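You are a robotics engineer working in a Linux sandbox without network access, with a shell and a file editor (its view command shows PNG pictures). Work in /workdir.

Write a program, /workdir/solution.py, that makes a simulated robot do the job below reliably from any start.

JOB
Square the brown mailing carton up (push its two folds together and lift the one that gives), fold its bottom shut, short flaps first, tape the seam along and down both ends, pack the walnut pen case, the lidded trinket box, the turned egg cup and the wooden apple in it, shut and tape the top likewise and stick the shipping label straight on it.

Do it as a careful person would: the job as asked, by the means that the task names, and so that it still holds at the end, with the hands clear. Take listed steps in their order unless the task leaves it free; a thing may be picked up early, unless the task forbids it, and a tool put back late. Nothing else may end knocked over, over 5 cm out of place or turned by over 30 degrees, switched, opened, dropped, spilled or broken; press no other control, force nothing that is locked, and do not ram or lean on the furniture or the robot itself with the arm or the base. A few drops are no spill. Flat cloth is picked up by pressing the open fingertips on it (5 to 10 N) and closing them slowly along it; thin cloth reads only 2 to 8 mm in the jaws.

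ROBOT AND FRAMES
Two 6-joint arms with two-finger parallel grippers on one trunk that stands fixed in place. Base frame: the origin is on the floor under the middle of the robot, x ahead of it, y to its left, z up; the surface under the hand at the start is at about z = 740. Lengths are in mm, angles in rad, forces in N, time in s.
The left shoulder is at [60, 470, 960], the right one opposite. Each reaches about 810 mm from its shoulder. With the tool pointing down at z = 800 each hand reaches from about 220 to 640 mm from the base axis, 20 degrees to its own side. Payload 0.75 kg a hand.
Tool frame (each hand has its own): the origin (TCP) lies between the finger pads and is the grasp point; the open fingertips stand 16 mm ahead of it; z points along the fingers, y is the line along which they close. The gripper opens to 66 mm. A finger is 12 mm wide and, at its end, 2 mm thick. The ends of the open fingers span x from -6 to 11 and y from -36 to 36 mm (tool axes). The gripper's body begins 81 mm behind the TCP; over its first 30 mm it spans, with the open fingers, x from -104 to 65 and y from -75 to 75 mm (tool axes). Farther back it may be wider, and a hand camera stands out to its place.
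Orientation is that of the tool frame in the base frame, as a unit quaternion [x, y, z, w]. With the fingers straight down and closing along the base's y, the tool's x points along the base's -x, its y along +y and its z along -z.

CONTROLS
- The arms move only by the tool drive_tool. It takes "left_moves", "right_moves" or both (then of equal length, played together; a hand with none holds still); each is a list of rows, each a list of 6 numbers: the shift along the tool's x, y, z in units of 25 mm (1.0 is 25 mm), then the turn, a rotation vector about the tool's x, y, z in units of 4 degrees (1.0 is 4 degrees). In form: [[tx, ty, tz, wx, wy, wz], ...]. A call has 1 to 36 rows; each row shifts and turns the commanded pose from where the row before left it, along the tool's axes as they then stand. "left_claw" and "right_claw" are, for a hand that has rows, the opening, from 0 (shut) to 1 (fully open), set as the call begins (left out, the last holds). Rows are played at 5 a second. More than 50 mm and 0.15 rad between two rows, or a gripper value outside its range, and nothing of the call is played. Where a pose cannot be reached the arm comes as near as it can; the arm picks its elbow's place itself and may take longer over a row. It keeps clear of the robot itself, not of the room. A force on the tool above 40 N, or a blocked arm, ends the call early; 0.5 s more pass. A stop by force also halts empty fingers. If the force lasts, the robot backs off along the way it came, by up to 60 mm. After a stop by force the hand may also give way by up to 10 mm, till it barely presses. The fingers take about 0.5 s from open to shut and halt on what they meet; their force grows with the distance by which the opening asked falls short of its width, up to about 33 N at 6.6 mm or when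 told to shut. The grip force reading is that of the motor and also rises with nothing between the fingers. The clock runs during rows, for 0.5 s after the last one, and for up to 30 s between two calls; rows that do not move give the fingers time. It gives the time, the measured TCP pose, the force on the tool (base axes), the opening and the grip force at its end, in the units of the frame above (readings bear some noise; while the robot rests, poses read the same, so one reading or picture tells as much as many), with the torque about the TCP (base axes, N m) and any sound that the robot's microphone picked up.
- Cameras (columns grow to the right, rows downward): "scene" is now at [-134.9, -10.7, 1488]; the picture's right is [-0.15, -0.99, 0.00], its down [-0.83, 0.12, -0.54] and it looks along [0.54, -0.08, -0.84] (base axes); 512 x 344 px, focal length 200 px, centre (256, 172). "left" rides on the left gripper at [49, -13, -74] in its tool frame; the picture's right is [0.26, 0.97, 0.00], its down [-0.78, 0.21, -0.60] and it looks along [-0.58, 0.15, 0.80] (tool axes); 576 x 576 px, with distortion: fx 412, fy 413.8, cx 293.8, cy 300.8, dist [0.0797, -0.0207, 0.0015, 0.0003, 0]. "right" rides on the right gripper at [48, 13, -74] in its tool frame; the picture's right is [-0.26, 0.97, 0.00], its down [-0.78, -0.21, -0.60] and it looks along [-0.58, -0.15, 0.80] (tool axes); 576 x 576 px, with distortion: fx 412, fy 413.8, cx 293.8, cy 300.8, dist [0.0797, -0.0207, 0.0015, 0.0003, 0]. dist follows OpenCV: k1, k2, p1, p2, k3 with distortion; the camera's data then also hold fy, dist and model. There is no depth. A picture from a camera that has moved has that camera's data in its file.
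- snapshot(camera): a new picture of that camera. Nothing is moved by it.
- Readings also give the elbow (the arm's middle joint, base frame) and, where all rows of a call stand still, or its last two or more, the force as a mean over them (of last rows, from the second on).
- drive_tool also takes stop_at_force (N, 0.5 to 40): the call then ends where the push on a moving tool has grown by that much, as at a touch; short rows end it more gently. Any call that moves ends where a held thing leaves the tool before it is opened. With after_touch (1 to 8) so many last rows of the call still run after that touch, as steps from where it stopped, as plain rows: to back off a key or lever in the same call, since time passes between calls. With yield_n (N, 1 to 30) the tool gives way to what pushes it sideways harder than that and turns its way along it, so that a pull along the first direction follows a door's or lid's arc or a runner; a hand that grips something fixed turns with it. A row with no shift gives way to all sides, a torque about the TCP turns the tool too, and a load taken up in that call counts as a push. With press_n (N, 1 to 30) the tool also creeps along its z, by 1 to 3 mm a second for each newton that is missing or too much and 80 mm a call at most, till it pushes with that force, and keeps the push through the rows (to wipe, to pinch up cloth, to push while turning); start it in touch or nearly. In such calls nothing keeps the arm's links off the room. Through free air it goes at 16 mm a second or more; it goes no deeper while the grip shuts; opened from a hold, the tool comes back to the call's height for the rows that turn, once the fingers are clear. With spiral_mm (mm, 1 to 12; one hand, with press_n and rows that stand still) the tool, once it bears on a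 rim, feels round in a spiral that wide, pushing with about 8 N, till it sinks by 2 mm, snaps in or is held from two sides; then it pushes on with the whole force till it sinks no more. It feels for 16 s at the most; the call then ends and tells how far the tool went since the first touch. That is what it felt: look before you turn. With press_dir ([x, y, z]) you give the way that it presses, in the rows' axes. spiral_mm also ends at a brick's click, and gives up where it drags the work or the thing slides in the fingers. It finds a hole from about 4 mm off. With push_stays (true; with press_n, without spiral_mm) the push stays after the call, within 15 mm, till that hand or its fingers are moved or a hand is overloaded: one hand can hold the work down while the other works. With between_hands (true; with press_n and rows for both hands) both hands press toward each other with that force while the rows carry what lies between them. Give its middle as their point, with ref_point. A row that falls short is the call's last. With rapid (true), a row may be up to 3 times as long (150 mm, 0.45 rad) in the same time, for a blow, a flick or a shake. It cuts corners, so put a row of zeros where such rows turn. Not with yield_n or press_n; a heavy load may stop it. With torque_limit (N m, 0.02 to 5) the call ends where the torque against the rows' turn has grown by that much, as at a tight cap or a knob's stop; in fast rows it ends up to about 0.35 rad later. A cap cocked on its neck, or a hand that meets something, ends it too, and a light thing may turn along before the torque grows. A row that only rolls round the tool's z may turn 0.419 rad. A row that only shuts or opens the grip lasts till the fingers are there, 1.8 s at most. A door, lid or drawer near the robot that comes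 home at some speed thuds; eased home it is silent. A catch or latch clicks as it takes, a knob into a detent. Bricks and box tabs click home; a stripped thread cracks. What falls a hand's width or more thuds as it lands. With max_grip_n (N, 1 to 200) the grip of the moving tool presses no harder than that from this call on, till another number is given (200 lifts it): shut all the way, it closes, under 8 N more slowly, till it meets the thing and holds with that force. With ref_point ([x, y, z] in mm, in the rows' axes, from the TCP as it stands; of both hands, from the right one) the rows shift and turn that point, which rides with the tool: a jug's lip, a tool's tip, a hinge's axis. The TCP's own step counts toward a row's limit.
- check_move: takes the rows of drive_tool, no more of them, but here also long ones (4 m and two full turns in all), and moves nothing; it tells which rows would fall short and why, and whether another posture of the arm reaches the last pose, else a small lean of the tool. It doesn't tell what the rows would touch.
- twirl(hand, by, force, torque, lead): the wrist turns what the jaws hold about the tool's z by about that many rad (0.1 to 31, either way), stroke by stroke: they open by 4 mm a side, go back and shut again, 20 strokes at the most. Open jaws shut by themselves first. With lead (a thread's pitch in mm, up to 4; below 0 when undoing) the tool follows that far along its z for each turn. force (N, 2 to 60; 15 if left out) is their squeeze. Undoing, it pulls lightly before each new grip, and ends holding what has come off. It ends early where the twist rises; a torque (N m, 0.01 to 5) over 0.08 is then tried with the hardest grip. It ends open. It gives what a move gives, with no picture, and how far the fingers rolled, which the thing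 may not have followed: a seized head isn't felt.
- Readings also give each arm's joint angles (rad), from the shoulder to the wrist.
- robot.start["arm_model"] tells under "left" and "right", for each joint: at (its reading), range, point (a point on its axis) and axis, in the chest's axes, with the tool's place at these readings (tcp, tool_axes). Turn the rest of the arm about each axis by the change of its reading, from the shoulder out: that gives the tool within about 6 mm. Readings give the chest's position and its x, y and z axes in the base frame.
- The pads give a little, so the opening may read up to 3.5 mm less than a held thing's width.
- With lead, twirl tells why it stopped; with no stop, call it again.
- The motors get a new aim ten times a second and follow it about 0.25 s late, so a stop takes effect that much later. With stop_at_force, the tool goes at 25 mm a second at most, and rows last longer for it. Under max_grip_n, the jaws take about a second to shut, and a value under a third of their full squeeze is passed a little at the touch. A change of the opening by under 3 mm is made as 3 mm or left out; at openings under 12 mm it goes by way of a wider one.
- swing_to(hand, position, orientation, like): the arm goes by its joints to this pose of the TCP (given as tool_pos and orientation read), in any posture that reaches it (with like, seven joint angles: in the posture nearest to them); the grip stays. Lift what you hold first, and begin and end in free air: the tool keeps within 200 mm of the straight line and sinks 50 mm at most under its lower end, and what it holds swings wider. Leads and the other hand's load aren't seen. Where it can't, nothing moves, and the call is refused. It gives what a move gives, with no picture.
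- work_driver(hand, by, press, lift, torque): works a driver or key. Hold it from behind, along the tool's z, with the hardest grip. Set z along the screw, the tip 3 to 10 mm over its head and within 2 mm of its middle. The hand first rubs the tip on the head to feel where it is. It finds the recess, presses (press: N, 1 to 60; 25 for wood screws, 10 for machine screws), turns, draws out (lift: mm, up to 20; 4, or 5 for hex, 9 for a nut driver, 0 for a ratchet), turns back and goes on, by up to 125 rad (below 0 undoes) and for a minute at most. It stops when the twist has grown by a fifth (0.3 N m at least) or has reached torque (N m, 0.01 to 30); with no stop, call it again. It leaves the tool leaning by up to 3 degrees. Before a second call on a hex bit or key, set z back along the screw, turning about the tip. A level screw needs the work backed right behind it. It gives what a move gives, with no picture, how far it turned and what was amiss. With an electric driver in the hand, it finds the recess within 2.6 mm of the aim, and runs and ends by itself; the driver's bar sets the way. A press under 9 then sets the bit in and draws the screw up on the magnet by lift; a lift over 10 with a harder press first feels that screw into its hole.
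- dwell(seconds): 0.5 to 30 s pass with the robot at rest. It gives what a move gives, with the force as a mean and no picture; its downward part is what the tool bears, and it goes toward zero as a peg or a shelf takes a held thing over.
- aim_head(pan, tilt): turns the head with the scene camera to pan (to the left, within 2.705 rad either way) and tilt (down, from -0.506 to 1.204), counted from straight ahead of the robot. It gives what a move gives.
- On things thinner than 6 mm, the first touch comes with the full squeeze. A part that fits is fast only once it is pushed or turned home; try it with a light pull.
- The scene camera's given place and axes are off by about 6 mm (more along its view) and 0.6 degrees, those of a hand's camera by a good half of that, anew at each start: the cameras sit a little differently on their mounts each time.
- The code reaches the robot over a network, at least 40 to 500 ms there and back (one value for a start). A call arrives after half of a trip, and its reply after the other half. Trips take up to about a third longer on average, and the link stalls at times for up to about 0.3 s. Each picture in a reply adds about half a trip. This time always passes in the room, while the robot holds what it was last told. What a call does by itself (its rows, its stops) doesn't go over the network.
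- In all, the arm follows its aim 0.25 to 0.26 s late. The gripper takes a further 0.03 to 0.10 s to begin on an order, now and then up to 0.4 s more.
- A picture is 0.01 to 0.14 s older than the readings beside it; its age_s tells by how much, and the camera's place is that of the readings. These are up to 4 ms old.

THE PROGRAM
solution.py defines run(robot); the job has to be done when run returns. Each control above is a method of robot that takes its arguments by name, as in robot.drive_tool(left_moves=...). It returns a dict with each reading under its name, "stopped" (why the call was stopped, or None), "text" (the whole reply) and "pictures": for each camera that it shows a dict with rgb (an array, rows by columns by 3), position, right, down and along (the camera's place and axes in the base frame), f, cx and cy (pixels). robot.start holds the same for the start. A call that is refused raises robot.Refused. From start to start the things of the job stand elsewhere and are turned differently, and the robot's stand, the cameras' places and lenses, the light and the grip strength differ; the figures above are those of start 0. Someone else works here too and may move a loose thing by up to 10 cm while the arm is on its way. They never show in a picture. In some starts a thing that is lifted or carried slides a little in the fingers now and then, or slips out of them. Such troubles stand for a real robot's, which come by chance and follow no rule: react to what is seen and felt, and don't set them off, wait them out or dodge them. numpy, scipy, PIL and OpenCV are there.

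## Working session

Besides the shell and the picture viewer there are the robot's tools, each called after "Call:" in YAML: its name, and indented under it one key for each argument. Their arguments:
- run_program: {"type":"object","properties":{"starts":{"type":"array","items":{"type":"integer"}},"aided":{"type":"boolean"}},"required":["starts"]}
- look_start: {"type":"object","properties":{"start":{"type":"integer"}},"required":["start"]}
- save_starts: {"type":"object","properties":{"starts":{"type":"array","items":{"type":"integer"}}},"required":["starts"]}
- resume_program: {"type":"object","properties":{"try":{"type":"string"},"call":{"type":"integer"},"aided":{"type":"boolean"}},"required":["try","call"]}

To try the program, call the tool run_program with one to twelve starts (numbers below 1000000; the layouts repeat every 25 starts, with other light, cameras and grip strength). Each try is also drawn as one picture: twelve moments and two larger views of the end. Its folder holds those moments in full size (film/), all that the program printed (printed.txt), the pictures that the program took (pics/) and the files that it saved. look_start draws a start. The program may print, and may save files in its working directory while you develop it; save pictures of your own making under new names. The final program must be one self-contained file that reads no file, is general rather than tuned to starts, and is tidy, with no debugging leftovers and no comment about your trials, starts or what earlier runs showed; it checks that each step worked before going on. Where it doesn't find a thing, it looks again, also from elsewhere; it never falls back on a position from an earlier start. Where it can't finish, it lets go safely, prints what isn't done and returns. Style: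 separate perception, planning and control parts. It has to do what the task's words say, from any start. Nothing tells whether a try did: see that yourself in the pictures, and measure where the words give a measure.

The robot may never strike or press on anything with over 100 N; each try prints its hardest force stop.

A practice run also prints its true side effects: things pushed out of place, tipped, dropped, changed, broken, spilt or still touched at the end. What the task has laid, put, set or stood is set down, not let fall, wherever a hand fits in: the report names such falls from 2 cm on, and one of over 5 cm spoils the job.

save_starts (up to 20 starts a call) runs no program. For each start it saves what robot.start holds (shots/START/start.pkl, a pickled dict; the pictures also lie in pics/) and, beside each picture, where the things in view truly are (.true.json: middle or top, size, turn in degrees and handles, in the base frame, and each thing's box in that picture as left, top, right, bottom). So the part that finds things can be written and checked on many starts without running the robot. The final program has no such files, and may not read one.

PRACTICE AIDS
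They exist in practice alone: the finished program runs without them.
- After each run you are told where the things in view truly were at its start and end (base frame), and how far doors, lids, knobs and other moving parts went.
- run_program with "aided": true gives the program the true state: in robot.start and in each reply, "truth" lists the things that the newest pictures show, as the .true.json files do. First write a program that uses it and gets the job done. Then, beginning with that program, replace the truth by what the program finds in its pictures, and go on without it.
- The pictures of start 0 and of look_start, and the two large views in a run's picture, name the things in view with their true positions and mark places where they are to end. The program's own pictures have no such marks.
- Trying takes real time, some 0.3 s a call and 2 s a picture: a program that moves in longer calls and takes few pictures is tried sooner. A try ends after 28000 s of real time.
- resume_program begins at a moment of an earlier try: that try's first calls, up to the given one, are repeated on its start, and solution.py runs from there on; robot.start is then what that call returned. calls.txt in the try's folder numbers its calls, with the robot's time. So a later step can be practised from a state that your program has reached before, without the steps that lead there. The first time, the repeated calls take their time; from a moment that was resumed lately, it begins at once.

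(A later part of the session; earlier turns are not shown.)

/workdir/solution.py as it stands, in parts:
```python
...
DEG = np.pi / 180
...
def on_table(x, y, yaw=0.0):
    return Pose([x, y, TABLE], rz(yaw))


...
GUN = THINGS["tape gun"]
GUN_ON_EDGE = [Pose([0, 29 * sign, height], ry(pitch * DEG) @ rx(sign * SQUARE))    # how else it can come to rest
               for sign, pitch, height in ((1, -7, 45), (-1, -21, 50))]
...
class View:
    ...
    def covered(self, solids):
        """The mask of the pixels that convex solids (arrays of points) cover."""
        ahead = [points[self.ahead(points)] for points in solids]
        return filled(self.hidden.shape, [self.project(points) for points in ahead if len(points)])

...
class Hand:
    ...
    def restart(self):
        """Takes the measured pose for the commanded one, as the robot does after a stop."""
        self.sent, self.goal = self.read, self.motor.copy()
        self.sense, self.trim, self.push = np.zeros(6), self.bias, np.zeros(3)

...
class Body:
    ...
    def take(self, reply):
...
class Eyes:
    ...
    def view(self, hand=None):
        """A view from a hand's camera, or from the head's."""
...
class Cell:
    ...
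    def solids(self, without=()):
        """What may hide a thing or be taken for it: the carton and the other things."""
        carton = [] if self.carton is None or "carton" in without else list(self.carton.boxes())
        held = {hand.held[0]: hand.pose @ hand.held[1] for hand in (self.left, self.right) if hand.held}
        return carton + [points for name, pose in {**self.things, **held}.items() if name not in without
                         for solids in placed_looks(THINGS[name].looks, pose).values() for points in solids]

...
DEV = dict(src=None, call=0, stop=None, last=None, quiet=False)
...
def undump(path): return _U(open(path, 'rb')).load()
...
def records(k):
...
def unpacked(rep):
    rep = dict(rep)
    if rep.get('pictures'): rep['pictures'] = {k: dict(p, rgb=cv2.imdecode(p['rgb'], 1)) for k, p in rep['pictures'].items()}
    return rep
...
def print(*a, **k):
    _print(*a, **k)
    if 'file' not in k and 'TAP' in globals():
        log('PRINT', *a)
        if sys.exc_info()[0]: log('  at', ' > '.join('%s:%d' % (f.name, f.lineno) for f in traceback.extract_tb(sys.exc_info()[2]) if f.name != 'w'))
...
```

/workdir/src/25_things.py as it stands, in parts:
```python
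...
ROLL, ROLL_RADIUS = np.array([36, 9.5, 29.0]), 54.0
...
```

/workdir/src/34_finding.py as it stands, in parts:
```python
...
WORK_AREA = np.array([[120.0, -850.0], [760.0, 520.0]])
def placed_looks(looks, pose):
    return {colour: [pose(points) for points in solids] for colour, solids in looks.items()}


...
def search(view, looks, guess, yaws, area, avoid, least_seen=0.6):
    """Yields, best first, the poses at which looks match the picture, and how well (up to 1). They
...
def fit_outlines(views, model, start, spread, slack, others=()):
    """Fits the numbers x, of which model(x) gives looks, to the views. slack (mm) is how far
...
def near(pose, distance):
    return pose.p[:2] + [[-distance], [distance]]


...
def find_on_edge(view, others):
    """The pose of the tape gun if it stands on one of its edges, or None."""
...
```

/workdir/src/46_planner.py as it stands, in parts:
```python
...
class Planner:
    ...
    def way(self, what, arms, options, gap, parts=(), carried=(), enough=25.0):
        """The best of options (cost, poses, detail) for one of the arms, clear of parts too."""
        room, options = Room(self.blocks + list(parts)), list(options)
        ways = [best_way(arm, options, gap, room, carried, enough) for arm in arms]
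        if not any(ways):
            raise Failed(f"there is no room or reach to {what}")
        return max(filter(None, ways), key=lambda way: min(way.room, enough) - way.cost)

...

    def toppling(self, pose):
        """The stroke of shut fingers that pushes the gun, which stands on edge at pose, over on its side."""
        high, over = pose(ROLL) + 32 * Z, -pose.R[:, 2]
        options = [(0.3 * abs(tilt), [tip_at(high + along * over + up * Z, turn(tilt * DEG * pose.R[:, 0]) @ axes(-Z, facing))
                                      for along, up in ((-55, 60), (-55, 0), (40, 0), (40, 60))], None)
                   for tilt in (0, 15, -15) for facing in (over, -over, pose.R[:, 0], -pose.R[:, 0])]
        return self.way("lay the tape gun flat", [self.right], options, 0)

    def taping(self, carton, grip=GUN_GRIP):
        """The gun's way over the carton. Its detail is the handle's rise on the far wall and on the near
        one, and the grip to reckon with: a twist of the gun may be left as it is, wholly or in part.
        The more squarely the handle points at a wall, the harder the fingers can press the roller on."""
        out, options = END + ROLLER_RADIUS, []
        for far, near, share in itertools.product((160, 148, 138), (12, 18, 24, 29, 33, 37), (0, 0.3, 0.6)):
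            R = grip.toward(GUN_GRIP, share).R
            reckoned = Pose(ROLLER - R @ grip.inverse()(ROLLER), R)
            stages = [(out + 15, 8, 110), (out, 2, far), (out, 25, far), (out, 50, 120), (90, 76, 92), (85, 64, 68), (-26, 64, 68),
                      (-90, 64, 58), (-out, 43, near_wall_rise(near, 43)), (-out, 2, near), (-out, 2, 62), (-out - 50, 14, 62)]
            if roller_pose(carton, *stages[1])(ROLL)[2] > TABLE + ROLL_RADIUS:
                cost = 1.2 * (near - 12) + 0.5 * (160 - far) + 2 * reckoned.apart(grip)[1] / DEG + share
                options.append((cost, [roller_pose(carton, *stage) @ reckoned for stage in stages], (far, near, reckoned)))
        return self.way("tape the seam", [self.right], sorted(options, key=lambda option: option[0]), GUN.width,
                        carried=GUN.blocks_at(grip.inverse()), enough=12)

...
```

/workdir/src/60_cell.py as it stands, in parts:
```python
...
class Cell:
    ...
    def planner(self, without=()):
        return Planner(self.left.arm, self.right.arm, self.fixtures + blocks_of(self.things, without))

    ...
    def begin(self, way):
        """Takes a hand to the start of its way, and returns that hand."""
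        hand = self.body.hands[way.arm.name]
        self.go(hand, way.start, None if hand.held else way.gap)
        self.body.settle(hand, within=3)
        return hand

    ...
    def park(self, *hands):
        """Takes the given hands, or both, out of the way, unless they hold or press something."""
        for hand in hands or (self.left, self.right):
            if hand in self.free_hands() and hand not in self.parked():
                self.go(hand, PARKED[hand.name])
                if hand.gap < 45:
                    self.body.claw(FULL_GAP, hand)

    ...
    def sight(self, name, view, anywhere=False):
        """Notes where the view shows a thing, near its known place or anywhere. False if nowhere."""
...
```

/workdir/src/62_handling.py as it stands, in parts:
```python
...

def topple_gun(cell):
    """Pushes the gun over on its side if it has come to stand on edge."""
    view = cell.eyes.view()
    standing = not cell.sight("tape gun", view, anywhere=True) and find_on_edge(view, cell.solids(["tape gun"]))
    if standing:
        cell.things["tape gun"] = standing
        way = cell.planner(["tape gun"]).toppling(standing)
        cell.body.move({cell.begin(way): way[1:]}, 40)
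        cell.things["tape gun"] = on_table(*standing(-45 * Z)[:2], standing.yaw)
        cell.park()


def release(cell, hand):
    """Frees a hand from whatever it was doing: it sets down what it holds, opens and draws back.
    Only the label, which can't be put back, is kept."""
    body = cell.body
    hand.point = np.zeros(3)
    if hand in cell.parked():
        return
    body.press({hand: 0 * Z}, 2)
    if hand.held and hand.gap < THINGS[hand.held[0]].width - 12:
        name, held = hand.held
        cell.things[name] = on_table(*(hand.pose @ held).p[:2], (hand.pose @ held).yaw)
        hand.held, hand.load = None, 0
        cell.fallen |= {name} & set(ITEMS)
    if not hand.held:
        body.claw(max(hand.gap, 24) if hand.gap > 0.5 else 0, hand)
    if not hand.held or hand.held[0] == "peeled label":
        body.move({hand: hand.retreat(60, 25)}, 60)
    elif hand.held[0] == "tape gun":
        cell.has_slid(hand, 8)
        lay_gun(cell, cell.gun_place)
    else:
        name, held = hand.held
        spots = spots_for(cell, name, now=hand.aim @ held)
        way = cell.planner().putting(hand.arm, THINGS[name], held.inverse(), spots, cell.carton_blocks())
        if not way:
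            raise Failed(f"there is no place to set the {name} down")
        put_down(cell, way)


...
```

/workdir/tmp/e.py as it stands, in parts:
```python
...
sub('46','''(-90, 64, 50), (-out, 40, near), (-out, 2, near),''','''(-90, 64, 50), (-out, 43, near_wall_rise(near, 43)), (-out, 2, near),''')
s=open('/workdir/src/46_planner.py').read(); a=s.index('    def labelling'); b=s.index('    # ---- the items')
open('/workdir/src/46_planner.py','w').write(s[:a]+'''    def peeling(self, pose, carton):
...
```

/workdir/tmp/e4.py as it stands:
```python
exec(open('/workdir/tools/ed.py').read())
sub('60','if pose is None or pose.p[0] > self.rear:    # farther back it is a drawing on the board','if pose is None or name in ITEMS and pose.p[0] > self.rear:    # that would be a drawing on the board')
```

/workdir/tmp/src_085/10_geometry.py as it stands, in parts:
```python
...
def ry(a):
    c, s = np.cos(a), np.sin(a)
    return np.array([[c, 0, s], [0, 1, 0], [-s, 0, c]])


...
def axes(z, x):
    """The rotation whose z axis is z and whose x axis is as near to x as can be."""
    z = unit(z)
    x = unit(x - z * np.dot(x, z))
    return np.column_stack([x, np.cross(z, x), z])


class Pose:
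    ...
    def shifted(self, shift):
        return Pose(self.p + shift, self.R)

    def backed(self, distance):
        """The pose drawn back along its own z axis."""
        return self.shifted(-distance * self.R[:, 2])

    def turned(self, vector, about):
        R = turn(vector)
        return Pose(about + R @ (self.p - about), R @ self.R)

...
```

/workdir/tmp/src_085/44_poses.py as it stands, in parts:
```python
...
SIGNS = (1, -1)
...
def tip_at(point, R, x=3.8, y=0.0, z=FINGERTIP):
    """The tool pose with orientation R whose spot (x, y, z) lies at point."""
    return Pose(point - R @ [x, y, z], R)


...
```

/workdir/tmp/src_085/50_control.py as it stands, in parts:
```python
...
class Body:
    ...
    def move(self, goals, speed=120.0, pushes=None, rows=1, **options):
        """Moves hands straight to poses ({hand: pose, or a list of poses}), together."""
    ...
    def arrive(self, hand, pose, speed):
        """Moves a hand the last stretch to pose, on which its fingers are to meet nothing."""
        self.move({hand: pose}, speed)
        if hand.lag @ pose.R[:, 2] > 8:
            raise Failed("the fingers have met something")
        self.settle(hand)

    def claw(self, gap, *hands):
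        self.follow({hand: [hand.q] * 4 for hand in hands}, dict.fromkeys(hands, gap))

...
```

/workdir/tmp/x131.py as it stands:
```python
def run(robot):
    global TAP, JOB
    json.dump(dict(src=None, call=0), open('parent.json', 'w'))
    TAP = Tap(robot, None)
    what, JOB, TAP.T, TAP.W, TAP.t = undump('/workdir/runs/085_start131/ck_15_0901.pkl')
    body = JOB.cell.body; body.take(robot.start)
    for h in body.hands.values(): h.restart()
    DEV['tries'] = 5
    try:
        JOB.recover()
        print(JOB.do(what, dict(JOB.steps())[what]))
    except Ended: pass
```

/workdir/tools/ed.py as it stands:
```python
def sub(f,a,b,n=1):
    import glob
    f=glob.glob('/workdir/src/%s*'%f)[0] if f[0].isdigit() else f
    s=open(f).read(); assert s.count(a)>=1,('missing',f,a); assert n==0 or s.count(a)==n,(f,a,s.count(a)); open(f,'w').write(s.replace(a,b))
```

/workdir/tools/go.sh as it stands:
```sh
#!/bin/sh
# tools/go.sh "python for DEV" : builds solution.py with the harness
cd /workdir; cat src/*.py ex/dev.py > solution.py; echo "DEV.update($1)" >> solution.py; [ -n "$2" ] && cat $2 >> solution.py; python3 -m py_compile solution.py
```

```bash
cd /workdir && head -12 runs/086_start131/log.txt | cut -c1-170; cat > tmp/t.py <<'E'
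src=open('/workdir/solution.py').read(); exec(src)
DEV['quiet']=True
R=records('86_131')
class Fake:
    Refused=Exception
    def __init__(s): s.start=unpacked(R[0][2])
    def snapshot(s,camera): return unpacked(R[s.k][2])
TAP=Fake(); TAP.n=0; TAP.T={}
what,JOB,*_=undump('/workdir/runs/085_start131/ck_15_0901.pkl')
cell=JOB.cell; cell.body.take(TAP.start)
for h in cell.body.hands.values(): h.restart()
ks=[k for k in R if R[k][0]=='snapshot' and R[k][1]['camera']=='scene'][:3]
for k in ks:
    TAP.k=k; cell.body.take(unpacked(R[k][2])) if 'left_force' in R[k][2] else None
    v=cell.eyes.view(); oth=cell.solids(['tape gun'])
    for rest in GUN_ON_EDGE:
      for nm,looks in (('first',placed_looks({c:s[:1] for c,s in GUN.looks.items()},rest)),):
        o=[]
        for rough,match in itertools.islice(search(v,looks,on_table(450,-150),np.arange(-15,15)*6*DEG,WORK_AREA,v.covered(oth),0.8),2):
            pose,m2=next(search(v,looks,rough,np.arange(-2,3)*3*DEG,near(rough,20),v.covered(oth),0.8))
            x,e,f=fit_outlines([v],lambda x: placed_looks(looks,on_table(*x)),[*pose.p[:2],pose.yaw],[15,15,.15],8,oth)
            o.append('%4d %4d %3d m%.2f f%.2f e%s'%(x[0],x[1],x[2]/DEG,m2,f,e[:2]))
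        print(k,nm,o)
cv2.imwrite('tmp/m.png',cv2.resize(np.uint8(np.clip(unpacked(R[k][2])['pictures']['scene']['rgb'],0,255))[...,::-1]//(1+np.uint8(v.covered(oth)>0))[...,None],None,fx=2.5,fy=2.5))
E
python3 tmp/t.py; sed -n 76,122p src/34_finding.py
```

```text
0 PRINT failed at call 0
3 snap scene 
3 SIGHT tape gun None False [ 440.3 -526.6] 10  0.3s
4 snap scene 
4 SIGHT tape gun None False [ 440.3 -526.6] 10  0.2s
5 snap scene 
5 SIGHT tape gun None False [ 440.3 -526.6] 10  0.3s
7 t1811 begin:2177<look_at:2264 | r [ 422.3 -615.2 1021.2] lag [ 1.4 -0.8  2.4] F [-1  1  0] push [0. 0. 0.] gap 65.7
8 snap right 
8 SIGHT tape gun right False [ 440.3 -526.6] 10  0.2s
9 t1813 begin:2177<look_at:2264 | r [ 425.  -525.2 1023.8] lag [ 1.5 -0.3  0.1] F [ 3 -1  0] push [0. 0. 0.] gap 65.7
10 snap right btf=39 rtf=86 rw=89
3 first [' 530 -533   8 m0.51 f0.46 e[1.9 3. ]', ' 370 -140 -42 m0.23 f0.00 e[15. 15.]']
3 first [' 527 -525   7 m0.40 f0.40 e[2.  1.7]', ' 365 -140 -42 m0.22 f0.00 e[15. 15.]']
4 first [' 529 -529  11 m0.51 f0.58 e[1.8 2.4]', ' 370 -140 -42 m0.23 f0.00 e[15. 15.]']
4 first [' 526 -524   7 m0.40 f0.38 e[2.  1.8]', ' 365 -140 -42 m0.22 f0.00 e[15. 15.]']
5 first [' 529 -533   9 m0.50 f0.46 e[1.9 2.8]', ' 370 -140 -42 m0.23 f0.00 e[15. 15.]']
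5 first [' 527 -525   7 m0.40 f0.40 e[2.  1.7]', ' 365 -140 -42 m0.22 f0.00 e[15. 15.]']


def find_on_table(view, looks, symmetry, guess=None, others=(), facing=0.0, sure=1.05):
    """The pose of something that stands on the table, or None. It is sought near guess, if that is given, else
    all over the table, turned by at most a right angle from facing, where it has to match better than sure."""

    def fitted(pose):
        x, error, found = fit_outlines([view], lambda x: placed_looks(looks, on_table(*x)), [*pose.p[:2], pose.yaw],
                                       [15, 15, 0.15 if symmetry else 1e-6], 8, others)
        return (on_table(*x), found) if found > 0.3 and max(error[:2]) < 5 else (pose, 0.0)

    step, avoid, finds = 6 * DEG * bool(symmetry), view.covered(others), [(0.0, None)]
    if guess is None:
        guess, area, steps, least_seen = on_table(450, -150, facing), WORK_AREA, np.arange(-15, 15), 0.8
    else:
        unmoved, found = fitted(guess)
        if found > 0.6:
            return unmoved
        area, steps, least_seen = near(guess, 130), np.arange(-8, 9), 0.4
    for rough, match in itertools.islice(search(view, looks, guess, np.unique(steps * step), area, avoid, least_seen), 6):
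        if match > 0.2:
            pose, match = next(search(view, looks, rough, np.unique(np.arange(-2, 3) * step / 2), near(rough, 20),
                                      avoid, least_seen), (rough, 0))
            pose, found = fitted(pose)
            finds.append((match + found / 2, pose))
    merit, pose = max(finds, key=lambda find: find[0])
    return pose if merit > (sure if area is WORK_AREA else 0.8) else None


def find_on_card(view, thing, guess, others):
    """The pose of a thing that has fallen onto the flat carton or into the open one, or None."""
    looks = {f"{colour} on card": solids for colour, solids in placed_looks(thing.looks, Pose(3 * CARD * Z)).items()}
    pose = find_on_table(view, looks, thing.symmetry, guess and on_table(*guess.p[:2], guess.yaw), others)
    return pose and pose.shifted(3 * CARD * Z)


def find_on_edge(view, others):
    """The pose of the tape gun if it stands on one of its edges, or None."""
    for rest in GUN_ON_EDGE:
        looks = placed_looks({colour: solids[:1] for colour, solids in GUN.looks.items()}, rest)
        pose = find_on_table(view, looks, GUN.symmetry, others=others, sure=0.9)
        if pose:
            return pose @ rest
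    return None


def is_gone(view, looks):
```

View /workdir/tmp/m.png

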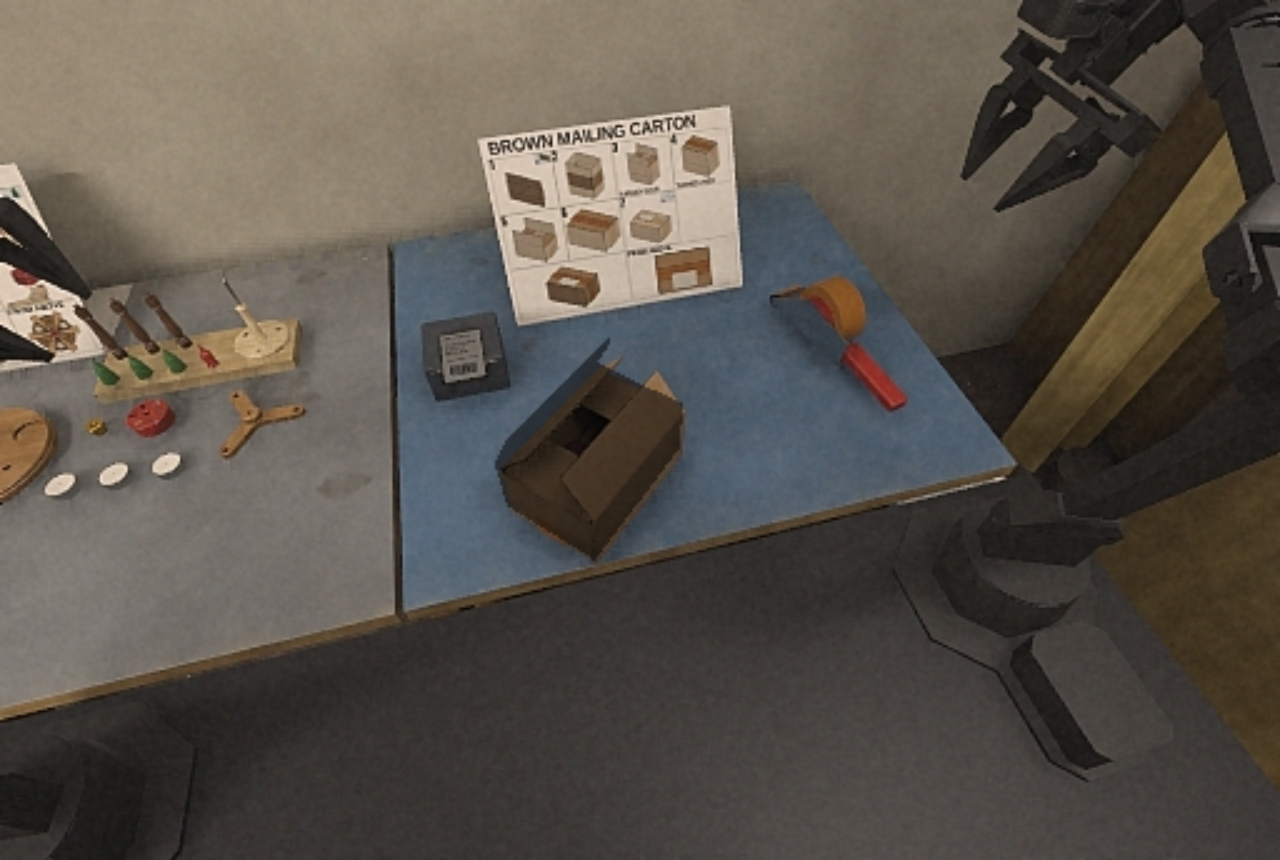

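```bash
cd /workdir && cat > tmp/t.py <<'E'
exec(open('tools/ed.py').read())
sub('34','''    for rest in GUN_ON_EDGE:
''','''    for sure, rest in itertools.product((0.9, 0.75, 0.6), GUN_ON_EDGE):
''')
sub('34','others=others, sure=0.9)','others=others, sure=sure)')
E
python3 tmp/t.py; tools/go.sh "tries=5" tmp/x131.py
```

```text
(no output)
```

Call:
resume_program:
  try: "085_start131"
  call: 1009
  aided: true

```text
start 131: the program ran to its end; ended at 2835 s after 350 calls; force stops 0; side effects: none; picture: runs/087_start131/film.png
truly, at the start (base frame, mm): brown mailing carton middle [405.0, -150.0, 742.0], turned -90.0 degrees; walnut pen case middle [634.0, -157.0, 753.0], turned -132.0 degrees; brown mailing carton inside top [360.0, -150.0, 813.0], turned -90.0 degrees; lidded trinket box middle [290.0, 33.0, 761.0], turned 28.0 degrees; turned egg cup middle [325.0, 128.0, 761.0], turned 39.0 degrees; wooden apple middle [458.0, 154.0, 760.0], turned 101.0 degrees; shipping label middle [598.0, 80.0, 815.0], turned -90.0 degrees; brown mailing carton left wall middle [405.0, -115.0, 748.0], turned to 2.0 degrees (shut 90.0, open 0.0); brown mailing carton front bottom flap middle [319.0, -150.0, 742.0], turned to 0.0 degrees (shut 90.0, open 0.0); brown mailing carton left bottom flap middle [323.0, -115.0, 748.0], turned to 0.0 degrees (shut 90.0, open 0.0); brown mailing carton back wall middle [405.0, -290.0, 751.0], turned to 178.0 degrees (shut 90.0, open 0.0); brown mailing carton back bottom flap middle [319.0, -290.0, 751.0], turned to 0.0 degrees (shut 90.0, open 0.0); brown mailing carton front top flap middle [491.0, -150.0, 742.0], turned to 0.0 degrees (shut 90.0, open 0.0); brown mailing carton left top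 flap middle [487.0, -115.0, 748.0], turned to 0.0 degrees (shut 90.0, open 0.0); brown mailing carton back top flap middle [491.0, -290.0, 751.0], turned to 0.0 degrees (shut 90.0, open 0.0); label feeder middle [631.0, 80.0, 777.0], turned -90.0 degrees
truly, at the end (base frame, mm): brown mailing carton middle [419.0, -33.0, 792.0], turned -48.0 degrees; lidded trinket box middle [397.0, -54.0, 765.0], turned -126.0 degrees; shipping label middle [598.0, 80.0, 815.0], turned -90.0 degrees; red tape gun middle [303.0, -396.0, 786.0], turned 111.0 degrees
truly, parts that move: brown mailing carton left wall turns from 90 (shut) to 0 (open) degrees: 2 at the start, 2 to 89.3 on the way, 89.3 at the end; brown mailing carton front bottom flap turns from 90 (shut) to 0 (open) degrees: 0 at the start, 0 to 90 on the way, 90 at the end; brown mailing carton left bottom flap turns from 90 (shut) to 0 (open) degrees: 0 at the start, 0 to 89.7 on the way, 89.7 at the end; brown mailing carton back wall turns from 90 (shut) to 0 (open) degrees: 178 at the start, 90.7 to 178 on the way, 90.7 at the end; brown mailing carton back bottom flap turns from 90 (shut) to 0 (open) degrees: 0 at the start, 0 to 90 on the way, 90 at the end; brown mailing carton front top flap turns from 90 (shut) to 0 (open) degrees: 0 at the start, 0 to 42 on the way, 42 at the end; brown mailing carton left top flap turns from 90 (shut) to 0 (open) degrees: 0 at the start, 0 to 86.5 on the way, 86.5 at the end; brown mailing carton back top flap turns from 90 (shut) to 0 (open) degrees: 0 at the start, 0 to 38.9 on the way, 38.9 at the end
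failed at call 0
Trouble with the step 'tape the top': the tape gun isn't to be seen.
failed at call 68
Trouble with the step 'tape the top': the tape gun isn't to be seen.
failed at call 137
Trouble with the step 'tape the top': the tape gun isn't to be seen.
failed at call 206
Trouble with the step 'tape the top': the tape gun isn't to be seen.
failed at call 278
Trouble with the step 'tape the top': the tape gun isn't to be seen.
failed at call 350
```

```bash
cd /workdir && head -14 runs/087_start131/log.txt | cut -c1-170; grep -a "toppl\|WAY" runs/087_start131/log.txt | cut -c1-170
```

```text
0 PRINT failed at call 0
3 snap scene 
3 SIGHT tape gun None False [ 440.3 -526.6] 10  0.3s
3 WAY lay the tape gun flat room 60 cost 0 right
4 t1806 begin:2177<topple_gun:2453 | r [ 573.  -583.3  905.8] lag [1.3 1.5 1.1] F [-5  0 -1] push [0. 0. 0.] gap 0.0
5 t1813 topple_gun:2453<attempt:3247 | r [ 556.  -488.7  907.1] lag [ 0.6  0.2 -0.3] F [ 0  0 -2] push [0. 0. 0.] gap 0.0
6 t1819 park:2196<topple_gun:2455 | r [ 311.  -469.4 1184.5] lag [ 2.  -1.2 -0.9] F [2 0 2] push [0. 0. 0.] gap 0.0
7 t1821 claw:2100<park:2198 | r [ 310.  -469.3 1184.2] lag [ 3.  -1.3 -0.6] F [2 0 1] push [0. 0. 0.] gap 66.0
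8 snap scene 
8 SIGHT tape gun None False [ 515.5 -457.8] 11  0.2s
9 snap scene 
9 SIGHT tape gun None False [ 515.5 -457.8] 11  0.3s
11 t1831 begin:2177<look_at:2264 | r [ 516.2 -543.6 1025.9] lag [ 0.2  0.3 -0.6] F [-4  1 -1] push [0. 0. 0.] gap 66.0
12 snap right 
3 WAY lay the tape gun flat room 60 cost 0 right
4 t1806 begin:2177<topple_gun:2453 | r [ 573.  -583.3  905.8] lag [1.3 1.5 1.1] F [-5  0 -1] push [0. 0. 0.] gap 0.0
5 t1813 topple_gun:2453<attempt:3247 | r [ 556.  -488.7  907.1] lag [ 0.6  0.2 -0.3] F [ 0  0 -2] push [0. 0. 0.] gap 0.0
6 t1819 park:2196<topple_gun:2455 | r [ 311.  -469.4 1184.5] lag [ 2.  -1.2 -0.9] F [2 0 2] push [0. 0. 0.] gap 0.0
76 WAY lay the tape gun flat room 60 cost 0 right
77 t2013 begin:2177<topple_gun:2453 | r [ 569.5 -502.8  906.1] lag [ 0.3 -0.3  0.7] F [-4  0  0] push [0. 0. 0.] gap 0.0
78 t2019 topple_gun:2453<attempt:3247 | r [ 517.8 -425.   908.4] lag [ 0.2  1.7 -1.6] F [ 1  0 -3] push [0. 0. 0.] gap 0.0
79 t2025 park:2196<topple_gun:2455 | r [ 311.4 -470.2 1182.9] lag [ 1.6 -0.4  0.7] F [1 0 1] push [0. 0. 0.] gap 0.0
145 WAY lay the tape gun flat room 60 cost 0 right
146 t2212 begin:2177<topple_gun:2453 | r [ 539.3 -432.1  908.2] lag [-0.5 -0.1 -1.4] F [-4  0  1] push [0. 0. 0.] gap 0.0
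147 t2218 topple_gun:2453<attempt:3247 | r [ 462.8 -375.8  908. ] lag [-0.3  0.2 -1.2] F [ 0  0 -3] push [0. 0. 0.] gap 0.0
148 t2223 park:2196<topple_gun:2455 | r [ 311.7 -470.8 1186. ] lag [ 1.3  0.2 -2.4] F [ 0  0 -2] push [0. 0. 0.] gap 0.0
214 WAY lay the tape gun flat room 60 cost 0 right
215 t2416 begin:2177<topple_gun:2453 | r [ 484.1 -377.7  906.1] lag [ 1.1 -0.4  0.7] F [1 0 2] push [0. 0. 0.] gap 0.0
216 t2422 topple_gun:2453<attempt:3247 | r [ 394.1 -351.7  910.2] lag [-0.2  0.2 -3.3] F [ 0  0 -2] push [0. 0. 0.] gap 0.0
217 t2427 park:2196<topple_gun:2455 | r [ 311.8 -470.8 1185.6] lag [ 1.2  0.2 -2. ] F [ 1  0 -2] push [0. 0. 0.] gap 0.0
286 WAY lay the tape gun flat room 60 cost 0 right
287 t2623 begin:2177<topple_gun:2453 | r [ 417.4 -346.6  906.3] lag [-0.3  0.7  0.5] F [0 0 1] push [0. 0. 0.] gap 0.0
288 t2629 topple_gun:2453<attempt:3247 | r [ 322.7 -351.7  908.2] lag [-0.5  0.  -1.4] F [ 0  0 -3] push [0. 0. 0.] gap 0.0
289 t2633 park:2196<topple_gun:2455 | r [ 312.6 -469.3 1184.3] lag [ 0.4 -1.3 -0.7] F [ 0  0 -2] push [0. 0. 0.] gap 0.0
```

View /workdir/runs/087_start131/film.png

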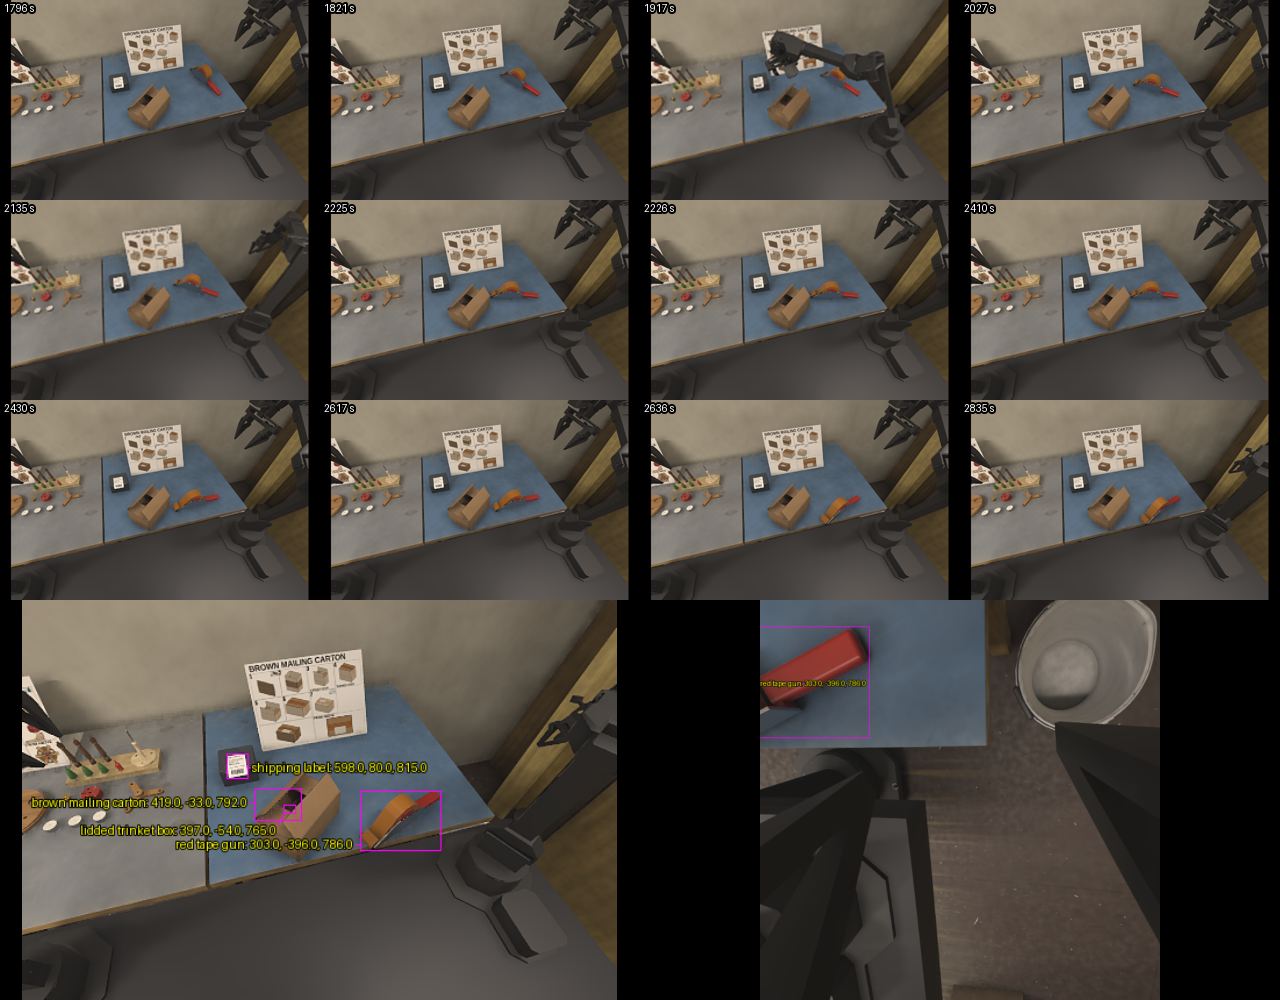

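```bash
cd /workdir && cat > tmp/t.py <<'E'
exec(open('tools/ed.py').read())
s=open('src/46_planner.py').read()
a=s.index('    def toppling('); b=s.index('    def taping(')
s=s[:a]+'''    def toppling(self, pose):
        """The rising stroke of shut fingers that tips the gun, which stands on edge at pose, over on its side."""
        over = -pose.R[:, 2]
        spots = [pose(ROLL) + along * over + up * Z for along, up in ((-55, 75), (-55, 10), (-32, 14), (-6, 38), (20, 49), (55, 51))]
        options = [(0.3 * abs(tilt - 25), [tip_at(spot, axes(np.tan(tilt * DEG) * over - Z, sign * side)) for spot in spots], None)
                   for tilt, side, sign in itertools.product((25, 15, 35), (over, pose.R[:, 0]), SIGNS)]
        return self.way("lay the tape gun flat", [self.right], options, 0)

'''+s[b:]
open('src/46_planner.py','w').write(s)
sub('62','''        cell.body.move({cell.begin(way): way[1:]}, 40)
''','''        cell.body.move({cell.begin(way): way[1:] + [way[-1].shifted(50 * Z)]}, 40)
''')
E
python3 tmp/t.py; sed -i "s/DEV\['tries'\] = 5/DEV['tries'] = 1/" tmp/x131.py; tools/go.sh "tries=5" tmp/x131.py
```

```text
(no output)
```

Call:
resume_program:
  try: "085_start131"
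  call: 1009
  aided: true

```text
start 131: the program ran to its end; ended at 1988 s after 66 calls; force stops 0; side effects: none; picture: runs/088_start131/film.png
truly, at the start (base frame, mm): brown mailing carton middle [405.0, -150.0, 742.0], turned -90.0 degrees; walnut pen case middle [634.0, -157.0, 753.0], turned -132.0 degrees; brown mailing carton inside top [360.0, -150.0, 813.0], turned -90.0 degrees; lidded trinket box middle [290.0, 33.0, 761.0], turned 28.0 degrees; turned egg cup middle [325.0, 128.0, 761.0], turned 39.0 degrees; wooden apple middle [458.0, 154.0, 760.0], turned 101.0 degrees; shipping label middle [598.0, 80.0, 815.0], turned -90.0 degrees; brown mailing carton left wall middle [405.0, -115.0, 748.0], turned to 2.0 degrees (shut 90.0, open 0.0); brown mailing carton front bottom flap middle [319.0, -150.0, 742.0], turned to 0.0 degrees (shut 90.0, open 0.0); brown mailing carton left bottom flap middle [323.0, -115.0, 748.0], turned to 0.0 degrees (shut 90.0, open 0.0); brown mailing carton back wall middle [405.0, -290.0, 751.0], turned to 178.0 degrees (shut 90.0, open 0.0); brown mailing carton back bottom flap middle [319.0, -290.0, 751.0], turned to 0.0 degrees (shut 90.0, open 0.0); brown mailing carton front top flap middle [491.0, -150.0, 742.0], turned to 0.0 degrees (shut 90.0, open 0.0); brown mailing carton left top flap middle [487.0, -115.0, 748.0], turned to 0.0 degrees (shut 90.0, open 0.0); brown mailing carton back top flap middle [491.0, -290.0, 751.0], turned to 0.0 degrees (shut 90.0, open 0.0); label feeder middle [631.0, 80.0, 777.0], turned -90.0 degrees
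truly, at the end (base frame, mm): brown mailing carton middle [419.0, -33.0, 792.0], turned -48.0 degrees; lidded trinket box middle [397.0, -54.0, 765.0], turned -126.0 degrees; turned egg cup middle [385.0, -112.0, 794.0], turned -41.0 degrees; shipping label middle [598.0, 80.0, 815.0], turned -90.0 degrees; red tape gun middle [503.0, -469.0, 786.0], turned 34.0 degrees
truly, parts that move: brown mailing carton left wall turns from 90 (shut) to 0 (open) degrees: 2 at the start, 2 to 89.3 on the way, 89.3 at the end; brown mailing carton front bottom flap turns from 90 (shut) to 0 (open) degrees: 0 at the start, 0 to 90 on the way, 90 at the end; brown mailing carton left bottom flap turns from 90 (shut) to 0 (open) degrees: 0 at the start, 0 to 89.7 on the way, 89.7 at the end; brown mailing carton back wall turns from 90 (shut) to 0 (open) degrees: 178 at the start, 90.7 to 178 on the way, 90.7 at the end; brown mailing carton back bottom flap turns from 90 (shut) to 0 (open) degrees: 0 at the start, 0 to 90 on the way, 90 at the end; brown mailing carton front top flap turns from 90 (shut) to 0 (open) degrees: 0 at the start, 0 to 42 on the way, 42 at the end; brown mailing carton left top flap turns from 90 (shut) to 0 (open) degrees: 0 at the start, 0 to 86.5 on the way, 86.5 at the end; brown mailing carton back top flap turns from 90 (shut) to 0 (open) degrees: 0 at the start, 0 to 38.9 on the way, 38.9 at the end
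failed at call 0
Trouble with the step 'tape the top': the tape gun isn't to be seen.
failed at call 66
```

```bash
cd /workdir && cat > tmp/t.py <<'E'
exec(open('tools/ed.py').read())
s=open('src/46_planner.py').read()
a=s.index('    def toppling('); b=s.index('    def taping(')
s=s[:a]+'''    def toppling(self, pose):
        """The way that takes the gun, which stands on edge at pose, by its handle and tips it toward its side."""
        foot, options = on_table(*pose.p[:2], pose.yaw), []
        axis = np.cross(Z, -pose.R[:, 2])
        for tilt, sign in itertools.product((20, 30, 40), SIGNS):
            pinch = tip_at(pose([-70, -16.5, 29]) - 5 * Z, foot.R @ ry(-tilt * DEG) @ axes(-Z, sign * X))
            poses = [pinch.turned(angle * DEG * axis, foot.p) for angle in (0, 18, 36, 54)]
            options.append((0.3 * tilt, [pinch.backed(110)] + poses + [poses[-1].backed(70)], None))
        return self.way("lay the tape gun flat", [self.right], options, 56)

'''+s[b:]
open('src/46_planner.py','w').write(s)
s=open('src/62_handling.py').read()
a=s.index('def topple_gun('); b=s.index('def release(')
s=s[:a]+'''def topple_gun(cell):
    """Lays the gun on its side if it has come to stand on edge."""
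    body, view = cell.body, cell.eyes.view()
    standing = not cell.sight("tape gun", view, anywhere=True) and find_on_edge(view, cell.solids(["tape gun"]))
    if standing:
        cell.things["tape gun"] = standing
        way = cell.planner(["tape gun"]).toppling(standing)
        hand = cell.begin(way)
        body.arrive(hand, way[1], 45)
        body.claw(0, hand)
        body.move({hand: way[2:-1]}, 30)
        body.claw(44, hand)
        cell.things["tape gun"] = on_table(*standing(-45 * Z)[:2], standing.yaw)
        body.move({hand: way[-1]}, 40)
        cell.park()


'''+s[b:]
open('src/62_handling.py','w').write(s)
E
python3 tmp/t.py; tools/go.sh "tries=5" tmp/x131.py
```

```text
(no output)
```

Call:
resume_program:
  try: "085_start131"
  call: 1009
  aided: true

```text
start 131: the program ran to its end; ended at 1982 s after 64 calls; force stops 0; side effects: none; picture: runs/089_start131/film.png
truly, at the start (base frame, mm): brown mailing carton middle [405.0, -150.0, 742.0], turned -90.0 degrees; walnut pen case middle [634.0, -157.0, 753.0], turned -132.0 degrees; brown mailing carton inside top [360.0, -150.0, 813.0], turned -90.0 degrees; lidded trinket box middle [290.0, 33.0, 761.0], turned 28.0 degrees; turned egg cup middle [325.0, 128.0, 761.0], turned 39.0 degrees; wooden apple middle [458.0, 154.0, 760.0], turned 101.0 degrees; shipping label middle [598.0, 80.0, 815.0], turned -90.0 degrees; brown mailing carton left wall middle [405.0, -115.0, 748.0], turned to 2.0 degrees (shut 90.0, open 0.0); brown mailing carton front bottom flap middle [319.0, -150.0, 742.0], turned to 0.0 degrees (shut 90.0, open 0.0); brown mailing carton left bottom flap middle [323.0, -115.0, 748.0], turned to 0.0 degrees (shut 90.0, open 0.0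); brown mailing carton back wall middle [405.0, -290.0, 751.0], turned to 178.0 degrees (shut 90.0, open 0.0); brown mailing carton back bottom flap middle [319.0, -290.0, 751.0], turned to 0.0 degrees (shut 90.0, open 0.0); brown mailing carton front top flap middle [491.0, -150.0, 742.0], turned to 0.0 degrees (shut 90.0, open 0.0); brown mailing carton left top flap middle [487.0, -115.0, 748.0], turned to 0.0 degrees (shut 90.0, open 0.0); brown mailing carton back top flap middle [491.0, -290.0, 751.0], turned to 0.0 degrees (shut 90.0, open 0.0); label feeder middle [631.0, 80.0, 777.0], turned -90.0 degrees
truly, at the end (base frame, mm): brown mailing carton middle [419.0, -33.0, 792.0], turned -48.0 degrees; lidded trinket box middle [397.0, -54.0, 765.0], turned -126.0 degrees; shipping label middle [598.0, 80.0, 815.0], turned -90.0 degrees; red tape gun middle [285.0, -587.0, 767.0], turned 92.0 degrees
truly, parts that move: brown mailing carton left wall turns from 90 (shut) to 0 (open) degrees: 2 at the start, 2 to 89.3 on the way, 89.3 at the end; brown mailing carton front bottom flap turns from 90 (shut) to 0 (open) degrees: 0 at the start, 0 to 90 on the way, 90 at the end; brown mailing carton left bottom flap turns from 90 (shut) to 0 (open) degrees: 0 at the start, 0 to 89.7 on the way, 89.7 at the end; brown mailing carton back wall turns from 90 (shut) to 0 (open) degrees: 178 at the start, 90.7 to 178 on the way, 90.7 at the end; brown mailing carton back bottom flap turns from 90 (shut) to 0 (open) degrees: 0 at the start, 0 to 90 on the way, 90 at the end; brown mailing carton front top flap turns from 90 (shut) to 0 (open) degrees: 0 at the start, 0 to 42 on the way, 42 at the end; brown mailing carton left top flap turns from 90 (shut)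 to 0 (open) degrees: 0 at the start, 0 to 86.5 on the way, 86.5 at the end; brown mailing carton back top flap turns from 90 (shut) to 0 (open) degrees: 0 at the start, 0 to 38.9 on the way, 38.9 at the end
failed at call 0
Trouble with the step 'lay the tape gun flat': the right arm can't pass [ 450. -538.  773.].
Trouble with the step 'tape the top': the tape gun isn't to be seen.
failed at call 64
```

```bash
cd /workdir && head -18 runs/089_start131/log.txt | cut -c1-170; grep -n "def straight_paths" -A32 src/4*.py; grep -n "def best_way" -A45 src/4*.py
```

```text
0 PRINT failed at call 0
3 snap scene 
3 SIGHT tape gun None False [ 440.3 -526.6] 10  0.3s
3 WAY lay the tape gun flat room 12 cost 9 right
5 t1810 begin:2179<topple_gun:2455 | r [ 396.9 -555.1  862.3] lag [ 1.1 -0.7  0. ] F [-1  0  1] push [0. 0. 0.] gap 55.6
6 t1813 arrive:2096<topple_gun:2456 | r [ 451.9 -546.4  768.4] lag [ 0.   1.5 -1.3] F [-1  1  2] push [0. 0. 0.] gap 55.6
7 t1814 settle:2090<arrive:2099 | r [ 452.5 -544.3  766.9] lag [-0.6 -0.5  0.1] F [-2  2  2] push [0. 0. 0.] gap 55.6
8 t1816 claw:2102<topple_gun:2457 | r [ 454.  -544.8  767.1] lag [-2.1  0.  -0.1] F [-1 -1  1] push [0. 0. 0.] gap 34.1
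8 PRINT Trouble with the step 'lay the tape gun flat': the right arm can't pass [ 450. -538.  773.].
8   at attempt:3254 > <lambda>:3242 > topple_gun:2458 > move:2038 > straight_paths:968
9 snap scene bw=91 rbf=90 rtf=86 rw=89
9 SIGHT tape gun None False [ 523.3 -500.8] 11  0.1s
11 t1826 park:2198<seek:2274 | r [ 312.  -471.2 1181.9] lag [1.  0.6 1.7] F [ 0 -1 -5] push [0. 0. 0.] gap 33.8
12 TEXT heard: thud
12 t1828 claw:2102<park:2200 | r [ 310.2 -470.7 1185.6] lag [ 2.8  0.1 -2. ] F [1 0 0] push [0. 0. 0.] gap 65.8
13 snap scene 
13 SIGHT tape gun None False [ 523.3 -500.8] 11  0.3s
15 t1838 begin:2179<look_at:2266 | r [ 523.5 -587.4 1069.8] lag [-0.6  0.7  0.3] F [-4  1 -2] push [0. 0. 0.] gap 65.8
src/40_paths.py:8:def straight_paths(ways, speed, least=1, spin=None):
src/40_paths.py-9-    """Joint paths, one step a row, for {key: (arm, joints now, poses from the present one on)}.
src/40_paths.py-10-    All ways have equally many poses and pass them together."""
src/40_paths.py-11-    paths = {key: [q] for key, (_, q, _) in ways.items()}
src/40_paths.py-12-    legs = len(next(iter(ways.values()))[2]) - 1
src/40_paths.py-13-    step, spin = speed * ROW_TIME, spin or min(speed / 1000, 0.12)
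src/40_paths.py-14-    lengths = [max(max(np.array(way[k].apart(way[k + 1])) / [step, spin]) for _, _, way in ways.values())
src/40_paths.py-15-               for k in range(legs)]
src/40_paths.py-16-    lengths = np.maximum(lengths, least / legs)
src/40_paths.py-17-    marks = np.r_[0, np.cumsum(lengths) + 1e-6 * np.arange(1, legs + 1)]
src/40_paths.py-18-    for mark in np.linspace(0, marks[-1], int(np.ceil(marks[-1])) + 1)[1:]:
src/40_paths.py-19-        k = min(np.searchsorted(marks, mark) - 1, legs - 1)
src/40_paths.py-20-        for key, (arm, _, way) in ways.items():
src/40_paths.py-21-            pose = way[k].toward(way[k + 1], (mark - marks[k]) / (marks[k + 1] - marks[k]))
src/40_paths.py-22-            q = arm.joints(pose, paths[key][-1])
src/40_paths.py-23-            if q is None or arm.spare(q) < -0.04 or np.max(np.abs(q - paths[key][-1])) > 0.9:
src/40_paths.py-24-                raise Failed(f"the {arm.name} arm can't pass {np.round(pose.p)}")
src/40_paths.py-25-            paths[key].append(q)
src/40_paths.py-26-    return {key: path[1:] for key, path in paths.items()}
src/40_paths.py-27-
src/40_paths.py-28-
src/40_paths.py-29-def joint_path(arm, corners, speed=170.0):
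src/40_paths.py-30-    """A path through sets of joint angles, one step a row, easing in and out."""
src/40_paths.py-31-    fine = np.concatenate([np.linspace(a, b, 24, endpoint=False) for a, b in zip(corners, corners[1:])]
src/40_paths.py-32-                          + [corners[-1:]])
src/40_paths.py-33-    poses = [arm.tool(q) for q in fine]
src/40_paths.py-34-    steps = [max(*(np.array(a.apart(b)) / [speed * ROW_TIME, min(speed / 1400, 0.125)]), change / 0.14)
src/40_paths.py-35-             for a, b, change in zip(poses, poses[1:], np.abs(np.diff(fine, axis=0)).max(axis=1))]
src/40_paths.py-36-    marks = np.r_[0, np.cumsum(np.add(steps, 1e-6))]
src/40_paths.py-37-    count = int(np.ceil(marks[-1])) + 2
src/40_paths.py-38-    pace = np.cumsum(np.minimum(1, np.minimum(np.arange(count) + 1, count - np.arange(count)) / 2.5))
src/40_paths.py-39-    return list(np.column_stack([np.interp(pace / pace[-1] * marks[-1], marks, joint)
src/40_paths.py-40-                                 for joint in fine.T]))
src/42_routes.py:173:def best_way(arm, options, gap, room, carried=(), enough=25.0, backward=False):
src/42_routes.py-174-    """Of options (cost, poses, detail), the way with the most room for its cost, or None."""
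src/42_routes.py-175-    best, top, balls = None, -np.inf, hand_balls(gap, carried)
src/42_routes.py-176-    for cost, poses, detail in options:
src/42_routes.py-177-        if enough - cost > top:
src/42_routes.py-178-            way = Way(arm, poses, gap, balls, room, cost, detail, backward)
src/42_routes.py-179-            if way.room > 0 and min(way.room, enough) - cost > top:
src/42_routes.py-180-                best, top = way, min(way.room, enough) - cost
src/42_routes.py-181-    return best
```

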